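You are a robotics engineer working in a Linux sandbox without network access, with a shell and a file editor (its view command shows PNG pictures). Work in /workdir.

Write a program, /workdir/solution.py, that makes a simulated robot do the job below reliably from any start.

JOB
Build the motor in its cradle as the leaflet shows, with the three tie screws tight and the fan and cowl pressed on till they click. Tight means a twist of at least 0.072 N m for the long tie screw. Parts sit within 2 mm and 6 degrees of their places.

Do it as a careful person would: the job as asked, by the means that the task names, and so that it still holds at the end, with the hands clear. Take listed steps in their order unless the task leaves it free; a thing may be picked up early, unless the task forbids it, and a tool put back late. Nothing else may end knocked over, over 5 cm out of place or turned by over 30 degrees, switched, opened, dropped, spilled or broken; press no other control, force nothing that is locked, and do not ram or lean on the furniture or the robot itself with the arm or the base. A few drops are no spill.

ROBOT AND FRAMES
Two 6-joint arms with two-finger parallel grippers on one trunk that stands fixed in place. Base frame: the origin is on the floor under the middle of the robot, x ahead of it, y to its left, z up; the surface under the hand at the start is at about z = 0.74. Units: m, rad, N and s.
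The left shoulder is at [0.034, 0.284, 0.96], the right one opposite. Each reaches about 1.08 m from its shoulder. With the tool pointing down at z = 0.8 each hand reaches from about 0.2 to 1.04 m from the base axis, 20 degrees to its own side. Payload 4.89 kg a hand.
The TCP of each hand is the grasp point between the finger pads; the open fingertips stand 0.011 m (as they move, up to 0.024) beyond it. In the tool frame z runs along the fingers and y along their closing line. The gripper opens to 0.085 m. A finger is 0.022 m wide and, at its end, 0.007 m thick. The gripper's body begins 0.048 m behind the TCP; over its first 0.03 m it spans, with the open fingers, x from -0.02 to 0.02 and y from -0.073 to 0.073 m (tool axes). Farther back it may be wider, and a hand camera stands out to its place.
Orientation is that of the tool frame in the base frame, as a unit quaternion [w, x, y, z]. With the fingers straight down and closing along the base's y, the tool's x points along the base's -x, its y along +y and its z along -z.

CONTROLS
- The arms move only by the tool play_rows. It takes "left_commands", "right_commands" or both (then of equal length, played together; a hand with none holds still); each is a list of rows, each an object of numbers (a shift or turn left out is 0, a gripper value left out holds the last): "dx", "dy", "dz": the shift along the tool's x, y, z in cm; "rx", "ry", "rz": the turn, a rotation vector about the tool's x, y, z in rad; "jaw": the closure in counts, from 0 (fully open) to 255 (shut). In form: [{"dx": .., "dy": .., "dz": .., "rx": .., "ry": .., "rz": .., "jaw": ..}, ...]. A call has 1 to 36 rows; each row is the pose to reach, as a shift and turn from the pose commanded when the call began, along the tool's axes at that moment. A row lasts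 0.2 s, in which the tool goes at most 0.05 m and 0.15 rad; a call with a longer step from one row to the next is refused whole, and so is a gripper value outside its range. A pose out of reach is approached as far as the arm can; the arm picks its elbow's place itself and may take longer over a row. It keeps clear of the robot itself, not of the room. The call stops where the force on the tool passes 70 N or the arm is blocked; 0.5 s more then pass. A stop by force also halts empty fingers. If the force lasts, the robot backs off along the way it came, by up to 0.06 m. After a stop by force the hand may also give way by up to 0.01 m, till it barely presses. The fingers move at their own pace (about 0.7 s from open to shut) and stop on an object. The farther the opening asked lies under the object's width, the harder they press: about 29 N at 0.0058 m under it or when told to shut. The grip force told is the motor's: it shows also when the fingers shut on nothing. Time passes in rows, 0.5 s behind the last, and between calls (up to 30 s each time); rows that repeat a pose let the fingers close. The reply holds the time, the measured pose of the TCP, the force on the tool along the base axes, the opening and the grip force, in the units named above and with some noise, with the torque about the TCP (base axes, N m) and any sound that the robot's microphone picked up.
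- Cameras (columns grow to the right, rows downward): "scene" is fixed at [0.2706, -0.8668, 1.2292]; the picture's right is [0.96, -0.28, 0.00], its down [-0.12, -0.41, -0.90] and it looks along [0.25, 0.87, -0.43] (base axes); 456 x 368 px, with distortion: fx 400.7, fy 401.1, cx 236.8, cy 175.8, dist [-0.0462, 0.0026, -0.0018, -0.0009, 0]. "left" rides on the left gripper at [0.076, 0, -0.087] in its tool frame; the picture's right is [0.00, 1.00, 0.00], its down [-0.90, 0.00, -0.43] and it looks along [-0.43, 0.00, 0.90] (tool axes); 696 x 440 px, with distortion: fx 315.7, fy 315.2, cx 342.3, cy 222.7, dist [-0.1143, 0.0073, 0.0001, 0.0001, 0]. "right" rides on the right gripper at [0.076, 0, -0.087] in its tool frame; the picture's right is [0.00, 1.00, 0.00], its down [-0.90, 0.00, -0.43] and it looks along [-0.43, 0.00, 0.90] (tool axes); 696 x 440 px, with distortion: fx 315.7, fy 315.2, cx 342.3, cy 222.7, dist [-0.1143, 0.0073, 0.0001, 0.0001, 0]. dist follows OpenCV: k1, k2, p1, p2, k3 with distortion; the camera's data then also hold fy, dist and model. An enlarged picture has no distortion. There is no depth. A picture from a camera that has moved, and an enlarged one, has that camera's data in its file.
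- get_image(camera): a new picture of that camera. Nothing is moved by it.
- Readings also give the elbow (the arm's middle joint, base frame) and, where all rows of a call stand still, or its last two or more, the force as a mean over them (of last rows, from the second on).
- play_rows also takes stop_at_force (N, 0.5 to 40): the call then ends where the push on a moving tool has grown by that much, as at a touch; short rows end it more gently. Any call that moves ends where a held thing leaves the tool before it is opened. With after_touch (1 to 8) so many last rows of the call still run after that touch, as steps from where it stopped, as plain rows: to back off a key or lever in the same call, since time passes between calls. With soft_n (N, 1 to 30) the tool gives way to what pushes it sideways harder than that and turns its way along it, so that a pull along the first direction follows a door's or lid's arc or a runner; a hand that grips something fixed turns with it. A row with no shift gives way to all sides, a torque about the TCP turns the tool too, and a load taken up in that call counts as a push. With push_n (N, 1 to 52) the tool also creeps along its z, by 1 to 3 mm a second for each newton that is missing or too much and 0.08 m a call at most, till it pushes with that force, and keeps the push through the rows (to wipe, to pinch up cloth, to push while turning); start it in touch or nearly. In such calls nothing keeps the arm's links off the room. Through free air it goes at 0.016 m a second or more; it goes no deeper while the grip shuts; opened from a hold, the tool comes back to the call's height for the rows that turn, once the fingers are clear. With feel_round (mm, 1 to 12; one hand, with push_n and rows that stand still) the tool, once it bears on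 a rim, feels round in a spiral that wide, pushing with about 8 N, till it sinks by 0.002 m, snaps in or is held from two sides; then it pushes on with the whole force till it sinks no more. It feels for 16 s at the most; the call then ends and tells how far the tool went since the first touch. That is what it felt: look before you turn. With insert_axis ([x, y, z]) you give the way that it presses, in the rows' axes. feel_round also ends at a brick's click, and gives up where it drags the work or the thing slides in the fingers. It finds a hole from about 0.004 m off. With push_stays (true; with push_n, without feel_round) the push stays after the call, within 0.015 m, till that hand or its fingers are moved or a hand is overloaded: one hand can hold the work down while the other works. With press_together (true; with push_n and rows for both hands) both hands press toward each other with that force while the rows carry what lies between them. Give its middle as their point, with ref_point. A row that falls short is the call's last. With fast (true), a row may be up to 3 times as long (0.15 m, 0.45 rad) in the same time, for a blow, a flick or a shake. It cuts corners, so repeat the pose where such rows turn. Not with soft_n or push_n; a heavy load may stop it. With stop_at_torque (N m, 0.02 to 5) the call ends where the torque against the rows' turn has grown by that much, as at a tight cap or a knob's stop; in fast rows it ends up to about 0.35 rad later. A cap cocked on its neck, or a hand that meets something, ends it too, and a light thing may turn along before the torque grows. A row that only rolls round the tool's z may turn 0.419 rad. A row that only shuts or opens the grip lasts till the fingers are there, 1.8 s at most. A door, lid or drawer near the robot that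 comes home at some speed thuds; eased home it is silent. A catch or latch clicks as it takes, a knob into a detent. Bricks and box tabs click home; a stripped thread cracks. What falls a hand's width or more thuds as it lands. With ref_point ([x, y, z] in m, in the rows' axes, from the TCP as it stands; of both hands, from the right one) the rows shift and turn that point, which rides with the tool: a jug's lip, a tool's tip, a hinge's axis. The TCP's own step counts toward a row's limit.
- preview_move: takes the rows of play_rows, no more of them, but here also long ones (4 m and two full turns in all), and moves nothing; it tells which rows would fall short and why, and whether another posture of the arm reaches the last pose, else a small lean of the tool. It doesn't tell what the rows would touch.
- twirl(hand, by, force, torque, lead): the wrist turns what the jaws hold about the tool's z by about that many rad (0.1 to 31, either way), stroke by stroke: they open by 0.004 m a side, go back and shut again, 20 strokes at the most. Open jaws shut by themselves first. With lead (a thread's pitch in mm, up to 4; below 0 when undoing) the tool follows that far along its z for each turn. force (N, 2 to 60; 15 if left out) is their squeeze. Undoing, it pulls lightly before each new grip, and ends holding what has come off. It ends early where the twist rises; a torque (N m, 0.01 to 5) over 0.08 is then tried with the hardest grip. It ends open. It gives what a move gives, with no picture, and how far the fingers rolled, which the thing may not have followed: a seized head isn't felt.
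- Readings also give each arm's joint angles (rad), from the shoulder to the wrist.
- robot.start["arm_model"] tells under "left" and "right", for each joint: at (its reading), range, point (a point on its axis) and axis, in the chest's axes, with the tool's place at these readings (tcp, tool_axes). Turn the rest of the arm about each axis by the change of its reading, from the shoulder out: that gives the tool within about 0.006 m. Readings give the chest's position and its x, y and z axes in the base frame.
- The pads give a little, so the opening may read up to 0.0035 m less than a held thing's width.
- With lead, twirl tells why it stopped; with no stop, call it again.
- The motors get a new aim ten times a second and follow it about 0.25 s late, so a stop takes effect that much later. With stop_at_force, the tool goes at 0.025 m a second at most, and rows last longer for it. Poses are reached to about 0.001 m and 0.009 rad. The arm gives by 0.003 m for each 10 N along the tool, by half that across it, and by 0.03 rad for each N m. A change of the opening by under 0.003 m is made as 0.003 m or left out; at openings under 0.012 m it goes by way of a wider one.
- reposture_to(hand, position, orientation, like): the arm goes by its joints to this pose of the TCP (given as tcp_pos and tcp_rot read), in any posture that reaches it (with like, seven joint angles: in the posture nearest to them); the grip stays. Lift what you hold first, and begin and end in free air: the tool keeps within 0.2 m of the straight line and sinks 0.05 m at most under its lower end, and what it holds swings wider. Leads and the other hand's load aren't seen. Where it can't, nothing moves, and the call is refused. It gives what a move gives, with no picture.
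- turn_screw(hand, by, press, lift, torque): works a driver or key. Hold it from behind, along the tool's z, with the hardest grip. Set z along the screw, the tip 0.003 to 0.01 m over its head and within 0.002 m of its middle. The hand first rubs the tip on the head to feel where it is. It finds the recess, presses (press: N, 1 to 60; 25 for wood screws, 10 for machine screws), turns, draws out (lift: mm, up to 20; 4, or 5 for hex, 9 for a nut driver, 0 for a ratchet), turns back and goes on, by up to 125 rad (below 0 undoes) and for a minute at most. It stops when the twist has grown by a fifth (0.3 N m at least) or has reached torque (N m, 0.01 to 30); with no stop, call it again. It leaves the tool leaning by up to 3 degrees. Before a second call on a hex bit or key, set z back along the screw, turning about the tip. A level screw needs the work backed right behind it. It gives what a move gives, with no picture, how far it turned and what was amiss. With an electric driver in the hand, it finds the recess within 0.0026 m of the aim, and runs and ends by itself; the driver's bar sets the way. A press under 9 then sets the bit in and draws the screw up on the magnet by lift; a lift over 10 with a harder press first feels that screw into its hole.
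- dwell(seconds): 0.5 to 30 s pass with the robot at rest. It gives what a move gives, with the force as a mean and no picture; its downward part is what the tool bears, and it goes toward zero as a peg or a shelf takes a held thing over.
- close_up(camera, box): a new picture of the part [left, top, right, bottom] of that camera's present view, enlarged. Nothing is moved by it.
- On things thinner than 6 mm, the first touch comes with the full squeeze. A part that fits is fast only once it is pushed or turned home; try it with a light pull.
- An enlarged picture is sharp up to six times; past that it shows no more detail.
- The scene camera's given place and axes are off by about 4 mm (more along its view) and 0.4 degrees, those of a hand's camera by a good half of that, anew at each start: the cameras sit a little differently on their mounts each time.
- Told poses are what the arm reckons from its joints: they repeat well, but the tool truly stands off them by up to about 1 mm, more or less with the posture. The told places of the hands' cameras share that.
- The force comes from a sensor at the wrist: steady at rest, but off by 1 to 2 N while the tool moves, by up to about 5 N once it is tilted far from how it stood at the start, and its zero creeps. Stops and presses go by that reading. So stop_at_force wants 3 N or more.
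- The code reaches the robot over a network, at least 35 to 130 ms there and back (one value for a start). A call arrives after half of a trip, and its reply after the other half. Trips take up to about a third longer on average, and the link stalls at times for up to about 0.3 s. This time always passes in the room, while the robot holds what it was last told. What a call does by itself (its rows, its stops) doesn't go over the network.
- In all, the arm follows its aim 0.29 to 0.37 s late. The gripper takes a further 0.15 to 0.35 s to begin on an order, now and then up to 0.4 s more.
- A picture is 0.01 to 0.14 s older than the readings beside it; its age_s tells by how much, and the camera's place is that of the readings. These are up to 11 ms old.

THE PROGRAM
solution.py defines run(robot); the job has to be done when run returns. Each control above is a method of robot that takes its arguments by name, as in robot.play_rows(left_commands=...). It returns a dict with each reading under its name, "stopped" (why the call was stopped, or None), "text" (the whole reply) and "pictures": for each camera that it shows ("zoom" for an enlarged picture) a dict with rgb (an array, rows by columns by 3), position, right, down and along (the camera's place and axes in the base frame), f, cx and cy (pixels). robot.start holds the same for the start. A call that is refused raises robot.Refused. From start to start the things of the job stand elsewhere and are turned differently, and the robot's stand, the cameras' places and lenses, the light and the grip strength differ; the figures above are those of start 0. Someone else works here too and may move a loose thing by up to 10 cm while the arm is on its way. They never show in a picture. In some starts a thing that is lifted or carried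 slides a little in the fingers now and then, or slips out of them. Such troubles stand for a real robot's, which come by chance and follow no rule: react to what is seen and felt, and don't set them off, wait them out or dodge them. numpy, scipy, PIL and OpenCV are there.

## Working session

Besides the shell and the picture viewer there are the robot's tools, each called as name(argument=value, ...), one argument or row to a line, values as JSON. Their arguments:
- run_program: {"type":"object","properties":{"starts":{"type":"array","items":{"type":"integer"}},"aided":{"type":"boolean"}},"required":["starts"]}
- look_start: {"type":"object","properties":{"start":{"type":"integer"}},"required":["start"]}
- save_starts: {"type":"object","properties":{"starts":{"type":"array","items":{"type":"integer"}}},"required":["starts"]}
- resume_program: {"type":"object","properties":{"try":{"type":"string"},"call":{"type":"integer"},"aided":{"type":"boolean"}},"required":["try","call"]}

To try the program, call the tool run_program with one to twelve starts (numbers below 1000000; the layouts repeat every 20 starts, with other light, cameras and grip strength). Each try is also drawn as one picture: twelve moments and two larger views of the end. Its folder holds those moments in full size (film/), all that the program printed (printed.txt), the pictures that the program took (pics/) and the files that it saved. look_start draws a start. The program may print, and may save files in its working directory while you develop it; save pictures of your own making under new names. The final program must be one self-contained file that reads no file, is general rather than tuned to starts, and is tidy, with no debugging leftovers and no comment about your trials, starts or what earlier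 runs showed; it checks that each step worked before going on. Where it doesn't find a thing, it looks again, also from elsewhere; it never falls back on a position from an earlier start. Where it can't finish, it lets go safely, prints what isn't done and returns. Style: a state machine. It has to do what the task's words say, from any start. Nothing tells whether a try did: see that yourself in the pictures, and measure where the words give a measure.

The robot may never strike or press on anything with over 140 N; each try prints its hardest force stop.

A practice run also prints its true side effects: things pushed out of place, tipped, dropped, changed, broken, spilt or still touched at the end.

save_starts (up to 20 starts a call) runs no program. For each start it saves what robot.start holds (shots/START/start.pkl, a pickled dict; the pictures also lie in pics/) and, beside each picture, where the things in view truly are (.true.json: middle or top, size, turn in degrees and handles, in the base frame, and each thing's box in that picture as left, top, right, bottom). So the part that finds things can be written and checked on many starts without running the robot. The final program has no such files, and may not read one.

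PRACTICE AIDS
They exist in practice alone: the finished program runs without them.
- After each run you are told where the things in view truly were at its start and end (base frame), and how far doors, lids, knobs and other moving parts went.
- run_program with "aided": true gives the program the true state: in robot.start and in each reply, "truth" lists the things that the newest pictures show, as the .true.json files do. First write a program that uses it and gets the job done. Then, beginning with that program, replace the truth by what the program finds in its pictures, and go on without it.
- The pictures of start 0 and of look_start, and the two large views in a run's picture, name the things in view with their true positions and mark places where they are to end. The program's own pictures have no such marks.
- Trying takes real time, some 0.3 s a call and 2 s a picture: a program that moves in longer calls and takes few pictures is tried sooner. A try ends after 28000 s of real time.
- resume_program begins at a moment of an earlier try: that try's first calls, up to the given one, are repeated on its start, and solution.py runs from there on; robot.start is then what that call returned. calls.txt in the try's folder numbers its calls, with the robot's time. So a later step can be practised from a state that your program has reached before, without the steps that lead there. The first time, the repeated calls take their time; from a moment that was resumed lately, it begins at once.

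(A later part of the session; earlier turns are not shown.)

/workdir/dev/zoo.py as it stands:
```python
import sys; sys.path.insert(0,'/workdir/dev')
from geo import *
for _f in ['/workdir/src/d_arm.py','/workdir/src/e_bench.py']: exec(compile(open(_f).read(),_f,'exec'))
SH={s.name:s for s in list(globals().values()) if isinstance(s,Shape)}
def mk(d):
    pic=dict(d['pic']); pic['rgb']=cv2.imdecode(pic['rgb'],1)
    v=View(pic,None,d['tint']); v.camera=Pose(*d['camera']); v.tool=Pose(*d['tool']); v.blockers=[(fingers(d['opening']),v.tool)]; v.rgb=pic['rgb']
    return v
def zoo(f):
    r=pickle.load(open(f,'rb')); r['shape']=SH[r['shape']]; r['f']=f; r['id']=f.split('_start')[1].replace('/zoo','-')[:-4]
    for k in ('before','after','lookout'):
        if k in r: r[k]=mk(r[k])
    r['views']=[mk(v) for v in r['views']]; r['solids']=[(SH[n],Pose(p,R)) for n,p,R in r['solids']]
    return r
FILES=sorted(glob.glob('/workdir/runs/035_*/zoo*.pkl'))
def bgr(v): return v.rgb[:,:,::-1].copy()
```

```bash
cd /workdir; python3 dev/sl.py 037_start32 "choose screwdriver" "choose seal" | cut -c1-220 | head -170
```

```text
[choose screwdriver 262] [sight 263] m046 shield .71 [locate 266] m047 screwdriver .70 d(-4.9 2.0 -0.1) m048 screwdriver .64 [grip 270]
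[aim_driver 274] m049 screwdriver .64 m050 screwdriver .67 d(1.3 -1.1 2.0) [tighten 276] #278 (493.9 25.3 291.1) w29.6 STOP T:screwdriver (493 29 222) y96 t87 #280 (492.0 24.7 293.5) w29.6 turned: 11.781 T:screwdriver (4
[aim_driver 283] m051 screwdriver .57 d(-1.5 2.1 0.4) m052 screwdriver .57 d(-1.4 2.1 0.7) [tighten 285] #287 (437.1 56.5 290.6) w29.2 STOP T:screwdriver (436 60 222) y101 t86 #289 (434.6 56.7 289.2) w29.2 turned: 6.51 |
[aim_driver 290] m053 screwdriver .54 d(-1.8 -1.2 1.1) m054 screwdriver .55 d(-1.3 -0.8 3.1) [tighten 292] #294 (438.2 -7.8 286.0) w29.2 STOP T:screwdriver (437 -4 222) y107 t87 #296 (434.9 -8.4 284.8) w29.2 turned: 8.08
[aim_driver 297] m055 screwdriver .56 d(0.5 0.1 2.2) m056 screwdriver .56 d(-0.9 0.1 2.6) [tighten 299] #301 (496.0 25.2 276.9) w29.2 STOP T:screwdriver (494 29 217) y111 t87 !! the screwdriver didn't get the screw tight
[aim_driver 303] m057 screwdriver .49 m058 screwdriver .57 d(-0.1 -0.2 2.9) [tighten 305] #307 (438.7 58.3 280.1) w29.2 STOP T:screwdriver (437 62 220) y110 t87 #309 (435.4 58.0 282.1) w29.2 turned: 8.378 T:screwdriver (
[aim_driver 311] m059 screwdriver .53 d(-2.6 0.6 0.5) m060 screwdriver .58 d(-1.5 0.5 2.6) [tighten 313] #315 (441.7 -8.8 279.0) w28.8 STOP T:screwdriver (440 -5 222) y111 t86 #317 (435.2 -8.6 280.2) w28.8 turned: 11.432
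[aim_driver 319] m061 screwdriver .54 d(-2.7 -0.1 1.1) m062 screwdriver .58 d(-1.6 -0.1 2.8) !! the screwdriver sits askew in the fingers; trying again [carry 321] m063 screwdriver .57 d(0.7 -0.2 1.3) m064 screwdriver .6
[choose screwdriver 335] [sight 336] m067 shield .71 [locate 338] m068 screwdriver .49 d(-3.4 -1.0 -0.2) m069 screwdriver .39 [grip 342]
[aim_driver 346] m070 screwdriver .63 d(8.6 -0.2 0.7) m071 screwdriver .66 d(8.7 -0.2 2.1) !! the screwdriver sits askew in the fingers; trying again [carry 348] m072 screwdriver .60 d(-0.5 0.5 1.2) m073 screwdriver .60 
[choose screwdriver 361] [sight 362] m076 shield .72 [locate 364] m077 screwdriver .70 d(-1.9 -0.9 -0.0) m078 screwdriver .62 [grip 368]
[aim_driver 372] m079 screwdriver .65 d(1.4 -0.3 0.8) m080 screwdriver .65 d(1.4 -0.3 0.8) [tighten 374] #376 (492.4 25.1 287.2) w29.6 STOP T:screwdriver (493 29 217) y85 t87 #378 (491.8 24.5 285.9) w29.6 turned: 0.0 | s
[aim_driver 379] m081 screwdriver .55 d(-1.2 0.3 0.3) m082 screwdriver .56 [tighten 381] #383 (436.7 58.8 287.0) w29.6 STOP T:screwdriver (437 62 217) y96 t87 #385 (436.3 59.0 290.5) w29.6 turned: 3.473 T:screwdriver (44
[aim_driver 387] m083 screwdriver .64 m084 screwdriver .64 [tighten 389] #391 (436.3 -7.6 287.2) w29.6 STOP T:screwdriver (436 -4 217) y97 t87 #393 (436.2 -8.1 286.0) w29.6 turned: 0.052 | stopped: the twist has grown T:
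[aim_driver 394] m085 screwdriver .66 m086 screwdriver .66 [tighten 396] #398 (495.3 25.3 286.8) w29.6 STOP T:screwdriver (495 29 217) y106 t87 #400 (493.1 25.8 285.6) w29.2 turned: 0.0 | stopped: the twist has grown T:s
[aim_driver 401] m087 screwdriver .58 m088 screwdriver .58 [tighten 403] #406 (439.2 58.4 287.0) w29.2 STOP T:screwdriver (438 62 217) y116 t87 #408 (435.4 57.9 286.0) w29.2 turned: 0.297 | stopped: the twist has grown T
[aim_driver 409] [carry 409] m089 screwdriver .65 m090 screwdriver .65 m091 holder .50 [insert 412] #416 (517.6 -299.1 174.8) w29.2 STOP T:screwdriver (518 -295 105) y97 t86 [check 418] m092 screwdriver .56 d(0.8 -1.7 0.
```

```bash
cd /workdir; awk '/== choose screwdriver/{on=1} /== choose seal/{on=0} on' runs/037_start32/log.txt | grep -v preview | sed -e 's/stopped in row \([0-9]*\) .*the force on the tool changed.*/STOP/' -e 's/ M\[[^]]*\]//' | cut -c1-260 | sed -n 14,150p
```

```text
     truth screwdriver (517 -295 191) yaw 101.0 tilt 87
  #274 t505 r play_rows n10  -> (518.3 -298.0 260.8) h5.7 lean(-0.5 0.2) F[0.3, -0.3, -1.6] w29.6 g35 
    hold [  0.18   0.43 172.06] (-0.1 0.0)
== aim_driver screwdriver  (call 274, t 505)
     truth screwdriver (494 28 249) yaw 99.0 tilt 87
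  #275 t510 r play_rows n19  -> (494.7 25.0 318.4) h-0.3 lean(-0.3 0.3) F[0.0, 0.0, -1.4] w29.6 g35 
   fit m049 screwdriver score 0.64 at (494.5 25.4 146.9) yaw 4.6 tilt (0.0 -0.1) moved [ 1.   -1.06  0.59] dyaw 5.1 <genexpr>
   fit m050 screwdriver score 0.67 at (494.8 25.4 148.4) yaw 6.0 tilt (-0.4 -0.1) moved [ 1.26 -1.06  2.02] dyaw 6.4 <genexpr>
    hold [ -0.82  -0.62 171.45] (0.3 0.3)
== tighten screwdriver  (call 276, t 510)
     truth screwdriver (493 29 236) yaw 99.0 tilt 87
  #277 t512 r play_rows n3  -> (493.5 25.5 305.8) h-0.3 lean(-0.3 0.3) F[0.7, 0.1, -1.1] w29.6 g34 
     truth screwdriver (493 29 222) yaw 96.0 tilt 87
  #278 t516 r play_rows n28 {'stop_at_force': 4} -> (493.9 25.3 291.1) h-0.3 lean(-0.1 0.2) F[0.6, -0.9, 0.3] w29.6 g35 STOP
     truth screwdriver (493 29 228) yaw 99.0 tilt 87
  #279 t517 r play_rows n2  -> (493.6 25.4 297.2) h-0.3 lean(-0.3 0.2) F[0.5, -0.1, -1.1] w29.6 g34 
     truth screw (493 25 86) yaw -6.0 tilt 0
     truth screwdriver (496 24 224) yaw -7.0 tilt 87
  #280 t573 r turn_screw n0 {'by': 60, 'press': 10, 'lift': 4, 'torque': 0.12} -> (492.0 24.7 293.5) h-97.3 lean(-0.1 -0.1) F[0.5, 0.0, -1.8] w29.6 g35 turned: 11.781
     truth screw (493 25 84) yaw -163.0 tilt 0
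     truth screwdriver (496 26 223) yaw 19.0 tilt 87
  #281 t627 r turn_screw n0 {'by': 60, 'press': 10, 'lift': 4, 'torque': 0.12} -> (492.3 24.6 292.3) h-77.4 lean(0.0 -0.3) F[0.2, -0.1, -1.2] w29.2 g35 turned: 15.917
     truth shield (461 25 107) yaw -90.0 tilt 4
     truth screw (493 25 83) yaw -68.0 tilt 0
     truth screwdriver (492 28 216) yaw 107.0 tilt 87
  #282 t666 r turn_screw n0 {'by': 60, 'press': 10, 'lift': 4, 'torque': 0.12} -> (493.0 25.1 285.0) h13.0 lean(0.6 -0.0) F[0.0, -0.5, 0.8] w29.2 g35 turned: 11.205 | stopped: the twist has grown
     truth screwdriver (492 28 240) yaw 108.0 tilt 87
  #283 t668 r play_rows n6  -> (492.8 25.1 309.0) h13.0 lean(0.6 -0.0) F[0.5, -0.2, -1.3] w29.2 g35 
    hold [ -0.82  -0.62 171.45] (0.3 0.3)
== aim_driver screwdriver  (call 283, t 668)
     truth screwdriver (435 63 249) yaw 108.0 tilt 87
  #284 t670 r play_rows n5  -> (436.5 59.3 317.4) h0.1 lean(-0.3 -0.1) F[0.1, 0.0, -0.6] w29.2 g35 
   fit m051 screwdriver score 0.57 at (434.8 60.5 146.4) yaw 8.7 tilt (0.4 -0.2) moved [-1.48  2.13  0.42] dyaw 3.6 <genexpr>
   fit m052 screwdriver score 0.57 at (434.8 60.5 146.7) yaw 9.7 tilt (0.3 -0.2) moved [-1.45  2.14  0.73] dyaw 4.6 <genexpr>
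    hold [  0.66   1.52 171.04] (-0.1 -0.4)
== tighten screwdriver  (call 285, t 670)
     truth screwdriver (436 60 237) yaw 101.0 tilt 86
  #286 t672 r play_rows n3  -> (437.0 56.3 305.5) h0.1 lean(0.1 0.1) F[0.2, -0.5, -0.9] w29.2 g35 
     truth screw (436 57 88) yaw -38.0 tilt 0
     truth screwdriver (436 60 222) yaw 101.0 tilt 86
  #287 t677 r play_rows n28 {'stop_at_force': 4} -> (437.1 56.5 290.6) h0.1 lean(0.2 0.2) F[0.4, 0.1, 0.0] w29.2 g35 STOP
     truth screwdriver (436 60 228) yaw 101.0 tilt 86
  #288 t678 r play_rows n2  -> (437.1 56.6 296.8) h0.2 lean(0.2 0.1) F[0.7, 0.0, -1.8] w29.2 g35 
     truth screw (436 58 86) yaw -1.0 tilt 0
     truth screwdriver (439 57 225) yaw -1.0 tilt 87
  #289 t736 r turn_screw n0 {'by': 60, 'press': 10, 'lift': 4, 'torque': 0.12} -> (434.6 56.7 289.2) h-95.3 lean(-0.2 -0.6) F[0.1, 0.1, -1.6] w29.2 g35 turned: 6.51 | stopped: the bit has found no recess
     truth screwdriver (439 56 244) yaw -1.0 tilt 87
  #290 t737 r play_rows n5  -> (434.6 56.5 308.8) h-95.4 lean(-0.2 -0.6) F[-0.2, -0.1, -1.3] w29.2 g35 
    hold [  0.66   1.52 171.04] (-0.1 -0.4)
== aim_driver screwdriver  (call 290, t 737)
     truth screwdriver (435 -6 253) yaw 104.0 tilt 87
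  #291 t741 r play_rows n15  -> (436.7 -9.4 317.9) h-0.2 lean(0.2 -0.0) F[0.0, 0.1, -1.5] w29.2 g35 
   fit m053 screwdriver score 0.54 at (434.9 -9.1 147.9) yaw 8.9 tilt (1.2 0.1) moved [-1.8  -1.17  1.05] dyaw 0.6 <genexpr>
   fit m054 screwdriver score 0.55 at (435.4 -8.7 150.0) yaw 10.2 tilt (0.5 -0.1) moved [-1.29 -0.83  3.15] dyaw 1.8 <genexpr>
    hold [  2.45   0.34 169.98] (-1.5 0.1)
== tighten screwdriver  (call 292, t 741)
     truth screwdriver (437 -4 240) yaw 104.0 tilt 87
  #293 t743 r play_rows n3  -> (438.6 -7.7 304.7) h-0.2 lean(0.2 -0.0) F[0.2, -0.4, -0.9] w29.2 g35 
     truth screwdriver (437 -4 222) yaw 107.0 tilt 87
  #294 t748 r play_rows n28 {'stop_at_force': 4} -> (438.2 -7.8 286.0) h-0.2 lean(0.0 0.0) F[0.0, -0.1, -0.1] w29.2 g35 STOP
     truth screwdriver (437 -4 228) yaw 105.0 tilt 87
  #295 t749 r play_rows n2  -> (438.1 -7.8 292.1) h-0.2 lean(0.2 -0.1) F[0.3, -0.3, -1.2] w29.2 g35 
     truth screw (436 -8 87) yaw -1.0 tilt 0
     truth screwdriver (439 -9 225) yaw -3.0 tilt 87
  #296 t799 r turn_screw n0 {'by': 60, 'press': 10, 'lift': 4, 'torque': 0.12} -> (434.9 -8.4 284.8) h-94.5 lean(-0.2 -1.0) F[-0.1, 0.2, -1.5] w29.2 g35 turned: 8.081 | stopped: the bit has found no recess
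     truth screwdriver (439 -9 247) yaw -4.0 tilt 87
  #297 t801 r play_rows n6  -> (434.5 -8.7 307.4) h-94.5 lean(-0.2 -1.0) F[0.2, 0.1, -1.0] w29.2 g35 
    hold [  2.45   0.34 169.98] (-1.5 0.1)
== aim_driver screwdriver  (call 297, t 801)
     truth screwdriver (495 29 256) yaw 109.0 tilt 87
  #298 t805 r play_rows n15  -> (496.6 24.9 316.1) h0.1 lean(0.0 0.0) F[0.4, 0.0, -0.7] w29.2 g35 
   fit m055 screwdriver score 0.56 at (494.7 25.3 148.4) yaw 9.3 tilt (1.8 0.0) moved [0.5  0.1  2.24] dyaw 0.0 <genexpr>
   fit m056 screwdriver score 0.56 at (493.2 25.4 148.7) yaw 7.6 tilt (2.4 0.0) moved [-0.95  0.14  2.57] dyaw -1.7 <genexpr>
    hold [  1.95   0.44 167.74] (-1.8 0.0)
== tighten screwdriver  (call 299, t 805)
     truth screwdriver (494 28 242) yaw 109.0 tilt 87
  #300 t807 r play_rows n3  -> (495.5 24.5 302.1) h-0.0 lean(0.0 0.0) F[0.3, -0.3, -0.8] w29.2 g35 
     truth screwdriver (494 29 217) yaw 111.0 tilt 87
  #301 t813 r play_rows n28 {'stop_at_force': 4} -> (496.0 25.2 276.9) h-0.0 lean(-0.2 0.0) F[-0.2, 0.1, 0.3] w29.2 g35 STOP
     truth screwdriver (495 28 223) yaw 109.0 tilt 87
  #302 t814 r play_rows n2  -> (496.2 24.9 283.0) h-0.0 lean(0.0 0.0) F[0.5, 0.5, -1.5] w29.2 g34 
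     truth screwdriver (494 28 245) yaw 109.0 tilt 87
  #303 t816 r play_rows n6  -> (496.0 24.7 305.2) h-0.0 lean(0.0 0.0) F[0.3, 0.3, -1.8] w29.2 g35 
!! the screwdriver didn't get the screw tight; trying again
    hold [  1.95   0.44 167.74] (-1.8 0.0)
== aim_driver screwdriver  (call 303, t 816)
     truth screwdriver (437 62 255) yaw 109.0 tilt 87
  #304 t818 r play_rows n6  -> (437.8 58.5 314.8) h-0.0 lean(0.0 0.0) F[0.1, 0.4, -0.8] w29.2 g35 
   fit m057 screwdriver score 0.49 at (434.7 58.9 147.5) yaw 8.9 tilt (2.4 -0.0) moved [-1.16 -0.08  0.43] dyaw -0.3 <genexpr>
   fit m058 screwdriver score 0.57 at (435.7 58.8 150.0) yaw 9.0 tilt (1.4 0.0) moved [-0.12 -0.17  2.92] dyaw -0.2 <genexpr>
    hold [  2.06   0.27 164.83] (-1.4 0.0)
== tighten screwdriver  (call 305, t 818)
     truth screwdriver (438 62 239) yaw 109.0 tilt 87
  #306 t821 r play_rows n4  -> (439.0 58.7 299.2) h-0.0 lean(0.0 0.0) F[0.0, 0.2, -0.7] w29.2 g35 
     truth screwdriver (437 62 220) yaw 110.0 tilt 87
  #307 t826 r play_rows n28 {'stop_at_force': 4} -> (438.7 58.3 280.1) h0.0 lean(-0.1 -0.1) F[0.4, -0.4, 0.4] w29.2 g35 STOP
     truth screwdriver (437 62 226) yaw 109.0 tilt 87
  #308 t827 r play_rows n2  -> (438.7 58.2 285.9) h-0.0 lean(0.0 0.0) F[0.8, 0.0, -1.4] w29.2 g35 
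     truth shield (461 25 106) yaw -90.0 tilt 2
     truth screw (493 25 83) yaw -65.0 tilt 0
     truth screw (436 58 85) yaw 90.0 tilt 0
     truth screwdriver (439 57 222) yaw -10.0 tilt 87
  #309 t894 r turn_screw n0 {'by': 60, 'press': 10, 'lift': 4, 'torque': 0.12} -> (435.4 58.0 282.1) h-101.3 lean(-0.3 -1.0) F[0.2, 0.2, -1.3] w29.2 g35 turned: 8.378
     truth screw (436 58 84) yaw -175.0 tilt 0
  #310 t909 r turn_screw n0 {'by': 60, 'press': 10, 'lift': 4, 'torque': 0.12} -> (436.0 57.0 279.7) h-97.5 lean(-0.6 -1.1) F[0.1, 0.1, -1.3] w28.8 g35 turned: 0.0 | stopped: the bit has found no recess
     truth screwdriver (439 57 245) yaw -8.0 tilt 87
  #311 t911 r play_rows n6  -> (435.7 57.2 301.8) h-97.5 lean(-0.6 -1.1) F[-0.1, 0.0, -1.6] w28.8 g35 
    hold [  2.06   0.27 164.83] (-1.4 0.0)
== aim_driver screwdriver  (call 311, t 911)
     truth screwdriver (437 -4 254) yaw 109.0 tilt 87
  #312 t915 r play_rows n16  -> (438.3 -7.3 311.0) h-0.0 lean(0.2 -0.2) F[-0.1, -0.1, -1.1] w28.8 g35 
   fit m059 screwdriver score 0.53 at (434.3 -7.1 146.6) yaw 8.7 tilt (2.7 0.2) moved [-2.61  0.55  0.47] dyaw -0.3 <genexpr>
   fit m060 screwdriver score 0.58 at (435.4 -7.2 148.8) yaw 8.9 tilt (1.7 0.2) moved [-1.54  0.53  2.64] dyaw -0.0 <genexpr>
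    hold [  4.67   0.81 164.34] (-3.0 -0.0)
== tighten screwdriver  (call 313, t 915)
     truth screwdriver (440 -5 242) yaw 110.0 tilt 86
  #314 t917 r play_rows n3  -> (441.5 -8.8 298.5) h0.5 lean(-0.0 0.2) F[-0.2, 0.2, -1.0] w28.8 g35 
     truth screwdriver (440 -5 222) yaw 111.0 tilt 86
  #315 t922 r play_rows n28 {'stop_at_force': 4} -> (441.7 -8.8 279.0) h0.5 lean(-0.0 0.2) F[0.0, 0.5, 0.1] w28.8 g35 STOP
     truth screwdriver (440 -5 228) yaw 111.0 tilt 86
  #316 t923 r play_rows n2  -> (441.7 -8.9 284.8) h0.5 lean(-0.0 0.2) F[0.0, 0.2, -1.1] w28.8 g35 
     truth screw (436 -8 85) yaw 86.0 tilt 0
     truth screw (436 58 84) yaw -170.0 tilt 0
     truth screwdriver (439 -9 224) yaw -8.0 tilt 87
  #317 t984 r turn_screw n0 {'by': 60, 'press': 10, 'lift': 4, 'torque': 0.12} -> (435.2 -8.6 280.2) h-97.8 lean(-0.3 -1.6) F[-0.1, -0.3, -1.2] w28.8 g35 turned: 11.432
     truth shield (461 25 106) yaw -91.0 tilt 0
     truth screw (493 25 83) yaw -62.0 tilt 0
     truth screw (436 -8 84) yaw 144.0 tilt 0
     truth screw (436 58 84) yaw -167.0 tilt 0
     truth screwdriver (438 -5 217) yaw 39.0 tilt 86
  #318 t1029 r turn_screw n0 {'by': 60, 'press': 10, 'lift': 4, 'torque': 0.12} -> (434.9 -7.8 270.8) h-47.7 lean(1.6 -1.5) F[0.4, -0.1, -0.3] w28.8 g35 turned: 11.589 | stopped: the twist has grown
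     truth screwdriver (437 -5 247) yaw 39.0 tilt 86
  #319 t1031 r play_rows n8  -> (434.7 -8.1 301.7) h-47.7 lean(1.6 -1.5) F[-0.1, 0.0, -1.0] w28.8 g35 
    hold [  4.67   0.81 164.34] (-3.0 -0.0)
== aim_driver screwdriver  (call 319, t 1031)
     truth screwdriver (496 28 256) yaw 122.0 tilt 87
  #320 t1034 r play_rows n10  -> (499.3 24.4 310.6) h0.1 lean(-0.2 0.1) F[0.4, 0.2, -1.0] w28.8 g35 
```

```bash
cd /workdir; for r in runs/037_start{23,26,28,29,31,32}; do echo "=== $r"; awk '/== choose screwdriver/{on=1} /== choose seal/{on=0} on' $r/log.txt | grep -E "turn_screw|stop_at_force|hold \[|!!|truth shield|== grip" | uniq | sed -e 's/stopped in row \([0-9]*\) .*the force on the tool changed.*/STOP/' -e 's/ M\[[^]]*\]//' -e "s/turn_screw n0 {[^}]*}/TS/" -e "s/play_rows n[0-9]* {[^}]*}/touch/" -e 's/ F\[[^]]*\]//' -e 's/ t[0-9]* r / /' -e 's/stopped: //' | awk '/hold/{if($0==last)next; last=$0} {print}' | cut -c1-150; done | head -230
```

```text
=== runs/037_start23
== grip screwdriver  (call 343, t 615)
  #345 touch -> (517.6 -298.2 174.8) h5.5 lean(-0.5 0.1) w44.4 g0 
    hold [  0.7    0.6  172.78] (-0.2 -0.0)
    hold [  0.23  -0.7  172.15] (0.2 0.3)
  #351 touch -> (492.8 25.8 291.3) h-0.1 lean(0.0 0.0) w29.6 g32 STOP
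  #353 TS -> (492.6 24.8 294.5) h-90.8 lean(-0.2 0.0) w29.6 g32 turned: 12.793
  #354 TS -> (493.0 24.4 292.3) h-71.0 lean(-0.2 -0.0) w29.6 g32 turned: 15.795
     truth shield (461 25 107) yaw -90.0 tilt 4
  #355 TS -> (492.4 25.7 285.1) h105.2 lean(0.2 0.3) w29.6 g32 turned: 9.529 | the twist has grown
    hold [  1.46   0.6  172.33] (-0.4 -0.1)
  #360 touch -> (436.7 57.2 290.9) h0.2 lean(0.0 0.0) w29.6 g31 STOP
  #362 TS -> (435.2 57.4 294.1) h-91.5 lean(-0.1 -0.2) w29.6 g32 turned: 11.03
     truth shield (461 25 106) yaw -90.0 tilt 2
  #363 TS -> (434.8 57.0 287.3) h-76.4 lean(0.3 -0.2) w29.6 g32 turned: 9.128 | the twist has grown
    hold [  1.83   0.52 171.72] (-0.4 -0.1)
  #368 touch -> (436.9 -8.8 289.9) h0.3 lean(0.1 0.0) w29.6 g32 STOP
  #370 TS -> (434.7 -7.9 293.3) h-98.0 lean(-0.1 -0.8) w29.6 g32 turned: 8.221
  #371 TS -> (436.0 -8.6 287.1) h58.7 lean(0.5 0.8) w29.6 g32 turned: 9.896 | the twist has grown
    hold [  3.11   0.4  171.5 ] (-0.8 -0.0)
  #377 touch -> (495.6 25.5 285.8) h0.5 lean(0.0 -0.3) w29.6 g32 STOP
  #379 TS -> (492.8 28.1 285.0) h8.0 lean(1.2 -0.9) w29.6 g31 turned: 0.035 | the twist has grown
    hold [  3.67   0.36 171.17] (-1.0 -0.0)
  #384 touch -> (439.3 57.5 288.0) h0.3 lean(0.1 0.2) w29.6 g32 STOP
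  #386 TS -> (435.8 57.1 290.9) h-91.1 lean(0.1 -1.2) w29.6 g31 turned: 12.287
     truth shield (461 25 106) yaw -91.0 tilt 0
  #387 TS -> (436.2 59.0 285.4) h62.6 lean(0.6 0.9) w29.6 g32 turned: 0.401 | the twist has grown
    hold [  4.34   0.87 171.25] (-1.3 -0.1)
  #392 touch -> (439.6 -8.0 287.8) h0.7 lean(0.1 0.2) w29.6 g31 STOP
  #394 TS -> (435.4 -7.9 289.3) h-100.0 lean(-0.3 -1.3) w29.6 g32 turned: 11.572
  #395 TS -> (436.0 -7.3 285.4) h150.3 lean(-1.2 0.7) w29.6 g32 turned: 0.052 | the twist has grown
    hold [  4.46   0.05 170.85] (-1.1 0.0)
  #403 touch -> (496.9 24.6 285.8) h0.8 lean(0.0 0.0) w29.6 g33 STOP
  #405 TS -> (493.4 25.5 284.6) h88.1 lean(0.0 1.5) w29.3 g32 turned: 0.035 | the twist has grown
    hold [  4.96   0.46 170.73] (-1.2 -0.0)
  #410 touch -> (440.9 57.1 286.0) h0.2 lean(-0.0 0.3) w29.3 g32 STOP
  #412 TS -> (435.3 58.0 284.9) h-14.7 lean(1.9 -0.4) w29.3 g31 turned: 0.035 | the twist has grown
    hold [  4.53   0.74 170.7 ] (-1.1 -0.1)
  #417 touch -> (440.8 -7.4 286.0) h0.2 lean(-0.1 -0.1) w29.3 g32 STOP
  #419 TS -> (435.2 -5.2 285.0) h8.5 lean(1.9 -0.7) w29.3 g32 turned: 0.681 | the twist has grown
    hold [  5.82   0.51 170.87] (-1.5 -0.0)
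  #427 touch -> (517.3 -299.1 209.1) h-3.2 lean(1.4 -0.0) w29.3 g31 
  #428 touch -> (517.8 -298.9 173.9) h-3.2 lean(1.3 -0.0) w29.3 g32 STOP
=== runs/037_start26
== grip screwdriver  (call 293, t 520)
  #295 touch -> (517.6 -299.1 174.4) h4.8 lean(-0.7 -0.0) w43.7 g0 
    hold [  0.15  -0.04 171.96] (0.0 -0.0)
    hold [ -0.77  -0.43 171.3 ] (0.3 -0.1)
  #301 touch -> (491.9 24.3 290.7) h0.1 lean(0.1 0.0) w29.6 g35 STOP
  #303 TS -> (492.6 25.2 293.1) h-96.6 lean(-0.2 0.1) w29.6 g35 turned: 14.783
  #304 TS -> (492.5 23.7 291.4) h-76.7 lean(-0.2 0.1) w29.6 g35 turned: 15.9
     truth shield (461 25 107) yaw -90.0 tilt 4
  #305 TS -> (494.0 24.6 284.7) h14.3 lean(0.0 -0.1) w29.6 g35 turned: 8.011 | the twist has grown
    hold [  0.59  -0.27 170.75] (-0.0 -0.1)
  #310 touch -> (436.7 56.9 290.4) h-0.0 lean(0.0 0.2) w29.6 g35 STOP
  #312 TS -> (434.8 57.0 293.8) h-91.9 lean(-0.1 -0.2) w29.6 g35 turned: 11.083
     truth shield (461 25 106) yaw -90.0 tilt 2
  #313 TS -> (435.7 57.5 291.8) h-75.8 lean(0.1 -0.2) w29.6 g35 turned: 12.723
     truth shield (461 25 106) yaw -90.0 tilt 0
  #314 TS -> (437.5 57.5 285.5) h103.6 lean(-0.6 0.7) w29.6 g35 turned: 9.564 | the twist has grown
    hold [  2.01  -0.82 170.71] (-0.4 -0.0)
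  #319 touch -> (436.7 -7.7 289.3) h-0.1 lean(0.2 -0.1) w29.6 g35 STOP
  #321 TS -> (434.8 -7.4 293.7) h-98.1 lean(-0.2 -1.0) w29.6 g34 turned: 8.255
  #322 TS -> (434.5 -8.2 291.4) h-78.6 lean(0.3 -1.1) w29.6 g35 turned: 15.9
  #323 TS -> (434.3 -7.3 285.2) h23.5 lean(1.8 0.0) w29.6 g35 turned: 7.837 | the twist has grown
    hold [  3.48  -0.87 170.07] (-1.0 -0.0)
  #329 touch -> (495.8 24.3 285.8) h-0.3 lean(0.3 -0.1) w29.6 g35 STOP
  #331 TS -> (493.4 25.7 284.5) h6.2 lean(1.0 -0.2) w29.1 g35 turned: 0.035 | the twist has grown
    hold [  3.72  -1.04 169.76] (-0.8 0.1)
  #336 touch -> (439.6 58.9 284.9) h-0.0 lean(0.1 -0.2) w29.1 g35 STOP
  #338 TS -> (437.2 58.8 284.9) h54.1 lean(0.5 0.8) w29.1 g35 turned: 0.052 | the twist has grown
    hold [  3.67  -0.43 169.25] (-0.6 0.0)
  #343 touch -> (438.7 -7.7 285.7) h0.3 lean(0.3 0.0) w29.1 g34 STOP
  #345 TS -> (435.8 -6.7 284.6) h-2.5 lean(1.4 -0.4) w29.1 g35 turned: 0.297 | the twist has grown
    hold [  4.16  -0.99 169.15] (-0.8 0.1)
  #352 touch -> (517.2 -299.5 208.5) h-3.7 lean(1.0 0.2) w29.1 g35 
  #353 touch -> (518.3 -299.2 173.6) h-3.7 lean(0.6 -0.0) w29.1 g35 STOP
=== runs/037_start28
== grip screwdriver  (call 272, t 515)
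  #274 touch -> (517.6 -299.1 174.5) h4.2 lean(-0.8 0.2) w44.4 g0 
    hold [ -0.18  -0.16 171.9 ] (0.2 -0.0)
    hold [ -1.24  -0.95 171.49] (0.4 0.1)
  #281 touch -> (490.3 25.2 291.1) h0.1 lean(0.5 0.1) w29.5 g29 STOP
  #283 TS -> (491.9 24.9 293.9) h-98.3 lean(0.2 0.3) w29.5 g29 turned: 11.432
  #284 TS -> (491.7 24.6 292.0) h-79.2 lean(0.1 0.1) w29.5 g29 turned: 15.882
     truth shield (461 25 107) yaw -90.0 tilt 3
  #285 TS -> (492.3 25.1 285.1) h21.9 lean(0.4 -0.2) w29.5 g29 turned: 10.804 | the twist has grown
    hold [ -0.12  -0.49 171.01] (0.0 -0.1)
  #290 touch -> (436.0 57.8 290.4) h0.2 lean(0.1 -0.1) w29.5 g29 STOP
  #292 TS -> (435.5 58.3 294.1) h-94.5 lean(-0.2 -0.5) w29.5 g29 turned: 11.257
  #293 TS -> (435.8 56.7 287.1) h-66.6 lean(0.1 0.1) w29.5 g29 turned: 8.796 | the twist has grown
    hold [  0.85  -0.56 170.39] (-0.1 0.0)
  #298 touch -> (435.9 -7.9 289.8) h-0.0 lean(0.3 -0.1) w29.5 g29 STOP
  #300 TS -> (435.3 -7.5 293.6) h-98.4 lean(-0.2 -0.6) w29.5 g29 turned: 8.255
     truth shield (461 25 106) yaw -90.0 tilt 1
  #301 TS -> (435.8 -8.1 291.6) h-78.8 lean(-0.2 -0.6) w29.5 g28 turned: 15.882
  #302 TS -> (435.9 -7.0 285.1) h37.1 lean(0.7 0.1) w29.5 g28 turned: 7.435 | the twist has grown
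    hold [  2.57  -0.48 170.32] (-0.6 -0.1)
  #307 touch -> (495.3 25.0 286.0) h0.2 lean(0.0 -0.1) w29.5 g29 STOP
  #309 TS -> (492.2 27.3 284.6) h7.3 lean(1.4 -0.5) w29.3 g29 turned: 0.035 | the twist has grown
    hold [  3.09  -1.15 170.42] (-1.2 0.2)
  #315 touch -> (439.2 58.4 287.5) h0.2 lean(0.2 0.1) w29.3 g29 STOP
  #317 TS -> (436.3 59.1 287.9) h-94.9 lean(-0.1 -1.3) w29.3 g29 turned: 11.24
  #318 TS -> (435.6 57.9 282.7) h64.7 lean(0.7 1.0) w29.3 g28 turned: 1.361 | the twist has grown
    hold [  2.78  -1.29 169.14] (-1.4 0.2)
  #323 touch -> (439.4 -7.5 283.6) h-0.1 lean(-0.2 -0.2) w29.3 g30 STOP
  #325 TS -> (437.8 -7.4 282.5) h-2.4 lean(0.3 -0.1) w29.3 g28 turned: 0.471 | the twist has grown
    hold [  3.15  -0.93 168.42] (-1.3 0.1)
  #330 touch -> (495.9 24.9 283.1) h0.3 lean(0.1 0.0) w29.3 g29 STOP
  #332 TS -> (492.6 25.3 282.3) h92.8 lean(0.2 1.1) w29.3 g29 turned: 0.0 | the twist has grown
    hold [ -0.63  -0.88 166.49] (-0.9 0.1)
  #337 touch -> (435.2 57.8 278.8) h0.1 lean(-0.1 0.1) w29.3 g29 STOP
  #339 TS -> (437.2 58.6 277.7) h41.0 lean(-0.7 -0.5) w29.3 g29 turned: 0.314 | the twist has grown
    hold [ -0.83  -0.83 165.03] (-0.6 0.1)
  #347 touch -> (513.4 -298.3 204.4) h-4.0 lean(0.6 -0.1) w29.3 g29 
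  #348 touch -> (513.4 -298.1 166.6) h-4.0 lean(0.6 -0.1) w29.3 g29 STOP
=== runs/037_start29
== grip screwdriver  (call 302, t 536)
  #304 touch -> (518.3 -298.6 174.8) h7.8 lean(-0.5 -0.0) w43.2 g0 
    hold [  0.27  -0.43 172.54] (-0.1 -0.0)
    hold [  0.01  -0.12 171.71] (0.1 0.0)
  #310 touch -> (494.4 24.9 291.2) h-0.2 lean(-0.2 0.0) w29.6 g30 STOP
  #312 TS -> (493.1 24.8 294.3) h-95.5 lean(-0.3 -0.3) w29.6 g31 turned: 9.669
  #313 TS -> (492.2 23.8 292.5) h-75.6 lean(0.1 -0.4) w29.6 g31 turned: 15.848
     truth shield (462 25 107) yaw -90.0 tilt 3
  #314 TS -> (493.1 25.1 285.0) h106.2 lean(-0.0 0.9) w29.6 g31 turned: 12.741 | the twist has grown
    hold [  1.77   0.67 171.21] (-0.5 -0.2)
  #319 touch -> (438.3 56.9 290.8) h0.3 lean(0.2 0.1) w29.6 g31 STOP
  #321 TS -> (436.0 57.0 293.2) h-85.5 lean(-0.1 -1.5) w29.6 g31 turned: 13.352
  #322 TS -> (436.0 57.9 287.3) h24.0 lean(1.7 0.7) w29.6 g31 turned: 7.4 | the twist has grown
    hold [  4.78   0.72 170.91] (-1.3 -0.2)
  #327 touch -> (442.7 -7.9 289.6) h0.6 lean(-0.3 -0.1) w29.6 g30 STOP
  #329 TS -> (434.6 -8.3 293.4) h-90.6 lean(-0.1 -2.2) w29.6 g31 turned: 14.05
  #330 TS -> (436.0 -7.3 287.0) h64.8 lean(1.2 2.0) w29.6 g30 turned: 6.789 | the twist has grown
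    hold [  6.56   0.34 170.55] (-1.8 -0.1)
  #335 touch -> (500.4 24.8 285.7) h0.2 lean(0.0 -0.2) w29.6 g31 STOP
  #337 TS -> (493.1 27.4 285.0) h12.3 lean(2.8 -0.5) w29.6 g31 turned: 0.035 | the twist has grown
!! the screwdriver sits askew in the fingers; trying again
    hold [  7.09   0.25 170.05] (-2.1 -0.2)
    hold [  7.61   0.22 169.78] (-2.1 -0.2)
  #347 touch -> (518.7 -298.5 209.2) h11.5 lean(1.8 0.3) w29.6 g31 
  #348 touch -> (518.4 -298.5 174.0) h11.5 lean(1.8 0.4) w29.6 g31 STOP
== grip screwdriver  (call 360, t 1024)
  #362 touch -> (519.8 -300.8 174.6) h12.1 lean(-0.7 0.4) w44.0 g0 
    hold [  0.81  -0.13 172.23] (-0.3 -0.0)
    hold [ -0.73   1.16 171.69] (0.4 -0.4)
  #370 touch -> (437.1 57.5 288.6) h0.2 lean(-0.1 -0.1) w29.6 g30 STOP
  #372 TS -> (437.0 58.6 287.5) h12.3 lean(0.0 -0.3) w29.6 g30 turned: 0.035 | the twist has grown
    hold [ -0.19   0.9  171.19] (0.2 -0.3)
  #377 touch -> (436.5 -7.8 288.5) h0.1 lean(-0.1 -0.2) w29.6 g31 STOP
     truth shield (461 25 106) yaw -91.0 tilt 1
  #379 TS -> (435.2 -8.6 291.8) h-95.2 lean(-0.5 -0.5) w29.6 g31 turned: 10.873
  #380 TS -> (436.2 -9.0 286.0) h0.5 lean(0.5 0.1) w29.6 g31 turned: 1.484 | the twist has grown
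    hold [  1.35   0.3  170.85] (-0.1 -0.2)
  #385 touch -> (494.9 24.1 286.5) h0.3 lean(0.0 -0.1) w29.6 g30 STOP
  #387 TS -> (494.7 24.1 285.2) h3.3 lean(0.1 0.2) w29.6 g31 turned: 0.035 | the twist has grown
    hold [  1.05  -0.31 170.64] (-0.4 0.0)
  #393 touch -> (438.7 58.4 288.0) h0.5 lean(0.0 -0.1) w29.6 g30 STOP
  #395 TS -> (435.7 57.7 291.2) h-100.9 lean(-0.3 -0.9) w29.6 g31 turned: 8.412
  #396 TS -> (436.3 57.7 285.7) h107.2 lean(-0.1 0.8) w29.6 g31 turned: 0.471 | the twist has grown
    hold [  1.47   0.03 170.49] (-0.3 -0.1)
  #401 touch -> (438.3 -7.9 285.5) h-0.1 lean(-0.1 0.0) w29.6 g31 STOP
  #403 TS -> (437.4 -6.8 285.3) h34.1 lean(0.3 0.2) w29.6 g31 turned: 0.454 | the twist has grown
    hold [  1.69  -0.03 170.65] (-0.5 -0.0)
  #408 touch -> (495.3 24.6 284.9) h-0.0 lean(0.1 0.0) w29.6 g31 STOP
  #410 TS -> (493.2 26.6 284.8) h84.0 lean(0.2 0.5) w29.1 g30 turned: 0.035 | the twist has grown
    hold [  2.07   0.15 170.44] (-0.5 -0.1)
  #415 touch -> (439.7 57.3 286.1) h0.2 lean(-0.1 0.1) w29.1 g31 STOP
  #417 TS -> (436.7 58.3 285.1) h-41.0 lean(0.8 -1.0) w29.1 g31 turned: 0.419 | the twist has grown
    hold [  3.12   0.22 170.33] (-0.8 -0.2)
  #424 touch -> (518.0 -298.2 209.7) h1.4 lean(0.5 -0.2) w29.1 g31 
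  #425 touch -> (518.6 -297.9 174.0) h1.5 lean(0.5 -0.2) w29.1 g30 STOP
=== runs/037_start31
== grip screwdriver  (call 283, t 506)
  #285 touch -> (517.7 -299.1 174.8) h5.0 lean(-0.5 0.3) w44.5 g0 
    hold [  1.08  -0.6  172.58] (-0.1 -0.0)
    hold [  0.6   -0.94 171.71] (0.2 0.2)
  #291 touch -> (492.5 25.8 291.0) h-0.1 lean(0.1 -0.2) w29.6 g35 STOP
  #293 TS -> (491.4 24.3 294.1) h-91.5 lean(0.2 -0.3) w29.6 g36 turned: 12.846
  #294 TS -> (491.1 24.6 291.9) h-71.4 lean(0.3 -0.6) w29.6 g36 turned: 15.882
     truth shield (461 25 107) yaw -90.0 tilt 3
  #295 TS -> (491.1 24.9 285.1) h-61.8 lean(0.6 -0.9) w29.6 g36 turned: 9.198 | the twist has grown
    hold [  2.86  -0.59 171.27] (-0.5 -0.0)
  #300 touch -> (437.1 57.6 291.0) h0.2 lean(0.2 -0.1) w29.6 g36 STOP
  #302 TS -> (434.7 57.2 293.5) h-91.5 lean(-0.3 -1.1) w29.6 g36 turned: 11.432
  #303 TS -> (435.9 56.8 291.3) h-76.0 lean(0.0 -0.9) w29.6 g36 turned: 12.671
     truth shield (461 25 106) yaw -91.0 tilt 0
  #304 TS -> (436.2 58.5 285.5) h80.2 lean(0.2 1.2) w29.6 g36 turned: 9.948 | the twist has grown
    hold [  4.49   0.16 170.92] (-0.9 -0.2)
  #309 touch -> (438.9 -8.0 289.9) h0.3 lean(0.1 -0.2) w29.6 g36 STOP
  #311 TS -> (433.7 -8.1 293.7) h-98.2 lean(-0.2 -1.4) w29.6 g36 turned: 8.238
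  #312 TS -> (434.0 -9.2 292.0) h-77.9 lean(0.1 -1.7) w29.6 g36 turned: 15.882
  #313 TS -> (435.7 -7.8 285.1) h12.9 lean(1.7 -0.0) w29.6 g35 turned: 7.592 | the twist has grown
    hold [  5.95   0.29 170.57] (-1.4 -0.2)
  #319 touch -> (498.6 24.4 285.7) h0.2 lean(-0.2 -0.1) w29.6 g36 STOP
  #321 TS -> (493.4 25.1 284.8) h29.9 lean(1.4 0.9) w29.6 g36 turned: 0.0 | the twist has grown
    hold [  5.97  -1.14 170.14] (-1.5 0.2)
  #326 touch -> (441.0 58.7 286.1) h0.2 lean(0.3 -0.5) w29.6 g36 STOP
  #328 TS -> (434.7 59.3 284.7) h-59.5 lean(1.6 -2.7) w29.6 g36 turned: 1.972 | the twist has grown
!! the screwdriver sits askew in the fingers; trying again
    hold [  6.98  -1.48 170.09] (-1.8 0.3)
    hold [  7.34  -0.94 169.98] (-1.9 0.1)
  #337 touch -> (517.5 -299.3 208.6) h-0.8 lean(1.9 0.2) w29.6 g36 
  #338 touch -> (517.5 -298.8 173.8) h-0.8 lean(1.9 0.2) w29.6 g36 STOP
== grip screwdriver  (call 350, t 1131)
  #352 touch -> (517.4 -299.0 174.9) h6.7 lean(-0.5 0.1) w44.5 g0 
    hold [  0.65  -0.47 172.64] (-0.0 -0.0)
    hold [ -0.11  -0.38 171.68] (0.3 -0.0)
  #360 touch -> (435.3 -7.9 287.1) h0.2 lean(-0.1 -0.2) w29.6 g36 STOP
  #362 TS -> (436.5 -6.9 285.9) h-12.3 lean(-0.3 -0.4) w29.6 g36 turned: 1.431 | the twist has grown
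    hold [  0.42  -0.52 171.34] (0.3 0.0)
  #367 touch -> (492.8 24.8 286.7) h-0.0 lean(0.0 -0.2) w29.6 g36 STOP
  #369 TS -> (492.9 25.5 285.5) h29.5 lean(0.3 -0.1) w29.6 g36 turned: 0.035 | the twist has grown
    hold [  1.4   -0.99 171.32] (-0.2 0.2)
  #374 touch -> (437.8 58.6 286.6) h0.3 lean(-0.1 -0.2) w29.6 g36 STOP
  #376 TS -> (437.7 58.3 285.5) h17.8 lean(-0.1 -0.0) w29.6 g36 turned: 0.035 | the twist has grown
    hold [  2.44  -0.41 170.88] (-0.5 0.0)
  #383 touch -> (517.3 -299.2 210.1) h1.0 lean(0.2 0.1) w29.6 g36 
  #384 touch -> (516.3 -298.6 174.6) h1.0 lean(0.6 -0.1) w29.6 g36 STOP
=== runs/037_start32
== grip screwdriver  (call 270, t 495)
  #272 touch -> (518.5 -298.0 174.6) h5.7 lean(-0.3 0.1) w43.2 g0 
    hold [  0.18   0.43 172.06] (-0.1 0.0)
    hold [ -0.82  -0.62 171.45] (0.3 0.3)
  #278 touch -> (493.9 25.3 291.1) h-0.3 lean(-0.1 0.2) w29.6 g35 STOP
  #280 TS -> (492.0 24.7 293.5) h-97.3 lean(-0.1 -0.1) w29.6 g35 turned: 11.781
  #281 TS -> (492.3 24.6 292.3) h-77.4 lean(0.0 -0.3) w29.2 g35 turned: 15.917
     truth shield (461 25 107) yaw -90.0 tilt 4
  #282 TS -> (493.0 25.1 285.0) h13.0 lean(0.6 -0.0) w29.2 g35 turned: 11.205 | the twist has grown
    hold [  0.66   1.52 171.04] (-0.1 -0.4)
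```

```bash
cd /workdir; awk '/== choose seal/{on=1} on' runs/037_start32/log.txt | grep -v preview | sed -e 's/stopped in row \([0-9]*\) .*the force on the tool changed.*/STOP/' -e 's/ M\[[^]]*\]//' | cut -c1-300 | sed -n 14,40p; echo; python3 dev/sl.py 037_start34 "choose rotor" | cut -c1-3000; cat dev/h5.py | head -50
```

```text
  #432 t1426 r play_rows n1  -> (414.9 -246.1 27.3) h0.3 lean(-0.1 -0.0) F[0.4, -0.1, 0.0] w19.2 g5 stopped in row 1 (right hand): the held thing left the tool; the commanded pose is now the measured one
     truth seal (414 -246 17) yaw -65.0 tilt 0
  #433 t1427 r play_rows n3  -> (414.7 -245.7 38.9) h0.3 lean(-0.1 -0.0) F[0.6, -0.3, -0.6] w18.4 g8 
    hold [ 0.32  0.49 26.59] (-0.0 0.0)
== carry seal  (call 433, t 1427)
     truth seal (419 -216 4) yaw -65.0 tilt 0
  #434 t1429 r play_rows n19  -> (433.7 -121.9 50.2) h0.2 lean(-0.2 -0.3) F[0.0, -0.1, -0.7] w15.6 g0 stopped in row 6 (right hand): the held thing left the tool; the commanded pose is now the measured one
!! the seal has slipped out of the fingers; trying again
    hold [ 0.32  0.49 26.59] (-0.0 0.0)
== search seal  (call 434, t 1429)
  #435 t1430 r play_rows n5  -> (433.6 -121.6 110.1) h0.2 lean(-0.2 -0.2) F[0.4, -0.1, -0.9] w15.6 g0 
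  #436 t1434 r play_rows n9  -> (474.4 26.1 210.6) h0.2 lean(0.1 0.3) F[0.1, -0.5, -1.0] w84.8 g0 
== choose seal  (call 439, t 1434)
== sight seal  (call 440, t 1434)
  #441 t1437 r play_rows n4  -> (474.5 26.0 210.6) h0.2 lean(0.1 0.3) F[0.0, 0.0, -0.5] w84.8 g0 
   fit m096 rotor score 0.68 at (455.8 26.0 16.0) yaw 0.1 tilt (-0.0 -0.0) moved [-0.5   0.08  0.02] dyaw 0.0 measure
== locate seal  (call 442, t 1437)
  #443 t1441 r play_rows n11  -> (417.9 -217.0 109.8) h-45.0 lean(-0.1 0.0) F[0.3, 0.3, -0.3] w34.4 g0 
   fit m097 seal score 0.90 at (419.4 -215.3 0.8) yaw -0.2 tilt (0.0 -0.2) moved [ 1.06  1.2  -0.1 ] dyaw -0.0 measure
  #445 t1444 r play_rows n5  -> (419.3 -216.1 48.4) h-45.0 lean(-0.1 0.0) F[0.0, 0.0, 0.1] w34.4 g0 
   fit m098 seal score 0.74 at (419.3 -215.4 0.7) yaw -0.2 tilt (0.1 -0.2) moved [-0.15 -0.09 -0.11] dyaw -0.0 measure
== grip seal  (call 446, t 1444)
  #447 t1445 r play_rows n2  -> (419.2 -216.1 48.4) h-45.0 lean(-0.1 0.0) F[-0.1, -0.1, 0.0] w34.4 g0 
  #448 t1447 r play_rows n6 {'stop_at_force': 6} -> (418.9 -215.8 26.6) h-45.0 lean(-0.1 0.0) F[-0.1, 0.3, -0.6] w34.4 g0 
     truth seal (419 -216 7) yaw -65.0 tilt 6
  #449 t1449 r play_rows n1  -> (418.9 -215.7 26.7) h-45.0 lean(-0.1 0.0) F[-0.2, 0.1, -0.2] w19.2 g8 
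     truth seal (419 -216 19) yaw -65.0 tilt 6


[choose rotor 137] [sight 138] m025 stator .61 [locate 141] m026 rotor .61 m027 rotor .64 [grip 145] [carry 149] #150 (492.7 256.4 179.2) w0.0 the held thing left the tool;  T:rotor (494 289 97) y-80 t26 !! the rotor has slipped out of the fingers; trying again [search 150] m028 rotor .13 d(-4.9 -6.8 -0.3) change m029 [251] exam m030 0.37 at (222.7 -155.3 15.6) tilt 99 truth off [-271 -444  -81] t25 y-79 change m031 [977, 480, 139] exam m032 0.14 at (501.4 26.8 21.2) tilt 95 truth off [   7 -262  -76] t25 y-79 exam m033 0.21 at (535.6 654.9 15.2) tilt 95 truth off [ 42 366 -82] t25 y-79 change m034 [80] exam m035 0.11 at (490.2 265.3 18.4) tilt 80 truth off [ -4 -24 -79] t25 y-79 change m036 [229] #200 (525.2 343.7 207.5) w85.2 right hand out of reach, approached as far as the arm can: row 20 (row 20: joint 3 at its end (1 is at the shoulder); short by 0.028 m and 0.0 rad) exam m037 0.11 at (600.3 640.8 16.9) tilt 88 truth off [106 352 -80] t25 y-79 change m038 [205] #215 (518.4 349.1 207.2) w85.2 right hand out of reach, approached as far as the arm can: row 18 (row 18: joint 3 at its end (1 is at the shoulder); short by 0.005 m and 0.0 rad) exam m039 0.11 at (508.2 286.9 16.7) tilt 100 truth off [ 14  -2 -80] t25 y-79 change m040 [51] change m041 [181] exam m042 0.12 at (513.3 290.8 19.7) tilt 76 truth off [ 18 -24 -50] t0 y-98 change m043 [174] change m044 [101] #242 (518.6 351.2 200.4) w85.2 right hand out of reach, approached as far as the arm can: row 16 (row 16: joint 3 at its end (1 is at the shoulder); short by 0.024 m and 0.0 rad) exam m045 0.06 at (511.9 324.0 16.9) tilt 88 truth off [ 17   9 -53] t0 y-98 change m046 [] [give_up 249] !! Stopped: the rotor isn't to be found. Not done: rotor, bearing, end shield,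 tie screw, tie screw, tie screw, screwdriver, seal, fan, cowl !! calls 251 t 446.2 todo ['rotor', 'bearing', 'end shield', 'tie screw', 'tie screw', 'tie screw', 'screwdriver', 'seal', 'fan', 'cowl']
from zoo import *
import time
from multiprocessing import Pool
cv2.setNumThreads(1)
def one(f):
    r=zoo(f); t=r.get('truth'); sh=r['shape']
    if not t or len(r['views'])<2 or sh.height<2.5*sh.radius: return None
    b=Bench(); b.built=[Thing(*s) for s in r['solids']]
    a=r['after']; a.tint=a.table_colour()
    m=changes(r['before'],a,r['table']); P=patches(m)
    c=a.project(np.array(t['centre']))
    d=[np.linalg.norm(np.argwhere(p)[:,::-1]-c,axis=1).min() for p in P]
    head='%-8s %-6s t%3d y%4d %s'%(r['id'],sh.name.split()[-1][-6:],t['tilt'],t['yaw'],' '.join('%d%s'%(p.sum(),'*'*bool(x<20)) for p,x in zip(P,d)))
    res=[]; im=None
    for k,p in enumerate(P[:2]):
        spot=b.landing(a,np.argwhere(p).mean(0)[::-1],r['table'])
        def mark(v): return np.float32(np.clip(2*v.strangeness(v.pixels())-2,-1,1)*~v.covered(r['solids']+v.blockers,int(2*MM*v.scale(spot))))
        marks=[(a,np.float32(np.where(p,1,np.minimum(mark(a),0))))]+[(v,mark(v)) for v in r['views'][1:]]
        floor=lambda pts: b.floor(pts,r['table']); spots=[spot[2],r['table']]
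        t0=time.time(); fit=lying(marks,sh,spots,floor); t0=time.time()-t0
        ax=fit.pose.R[:,2]
        res.append('%s%02d/%d/t%d/y%d'%('*'*bool(d[k]<20),fit.score*100,norm(fit.pose.at(sh.middle)-t['centre'])/MM,fit.pose.tilt/DEG,np.arctan2(ax[1],ax[0])/DEG))
        if d[k]<20 or im is None:
            w=r['views'][2]; im=draw(w,[(sh,fit.pose)],s=2); im=cv2.resize(im,None,fx=.5,fy=.5,interpolation=cv2.INTER_AREA); c=w.project(fit.pose.at(UP*sh.height)); cv2.circle(im,tuple(int(x) for x in c),25,(0,255,0),2); cv2.putText(im,r['id'],(3,30),0,1,(0,0,255),2)
    return '%-44s t%2.0f '%(head,t0)+'  '.join(res),im
if __name__=='__main__':
    F=[f for f in FILES if not sys.argv[1:] or any(a in f.replace('/zoo','-') for a in sys.argv[1:])]
    out=[o for o in Pool(2).map(one,F,1) if o]
    for o in sorted(out,key=lambda o:o[0][9:15]): print(o[0])
    mont('/workdir/v/a.jpg',[o[1] for o in out],6 if len(out)>16 else 4,scale=0.42 if len(out)>16 else 0.6)
```

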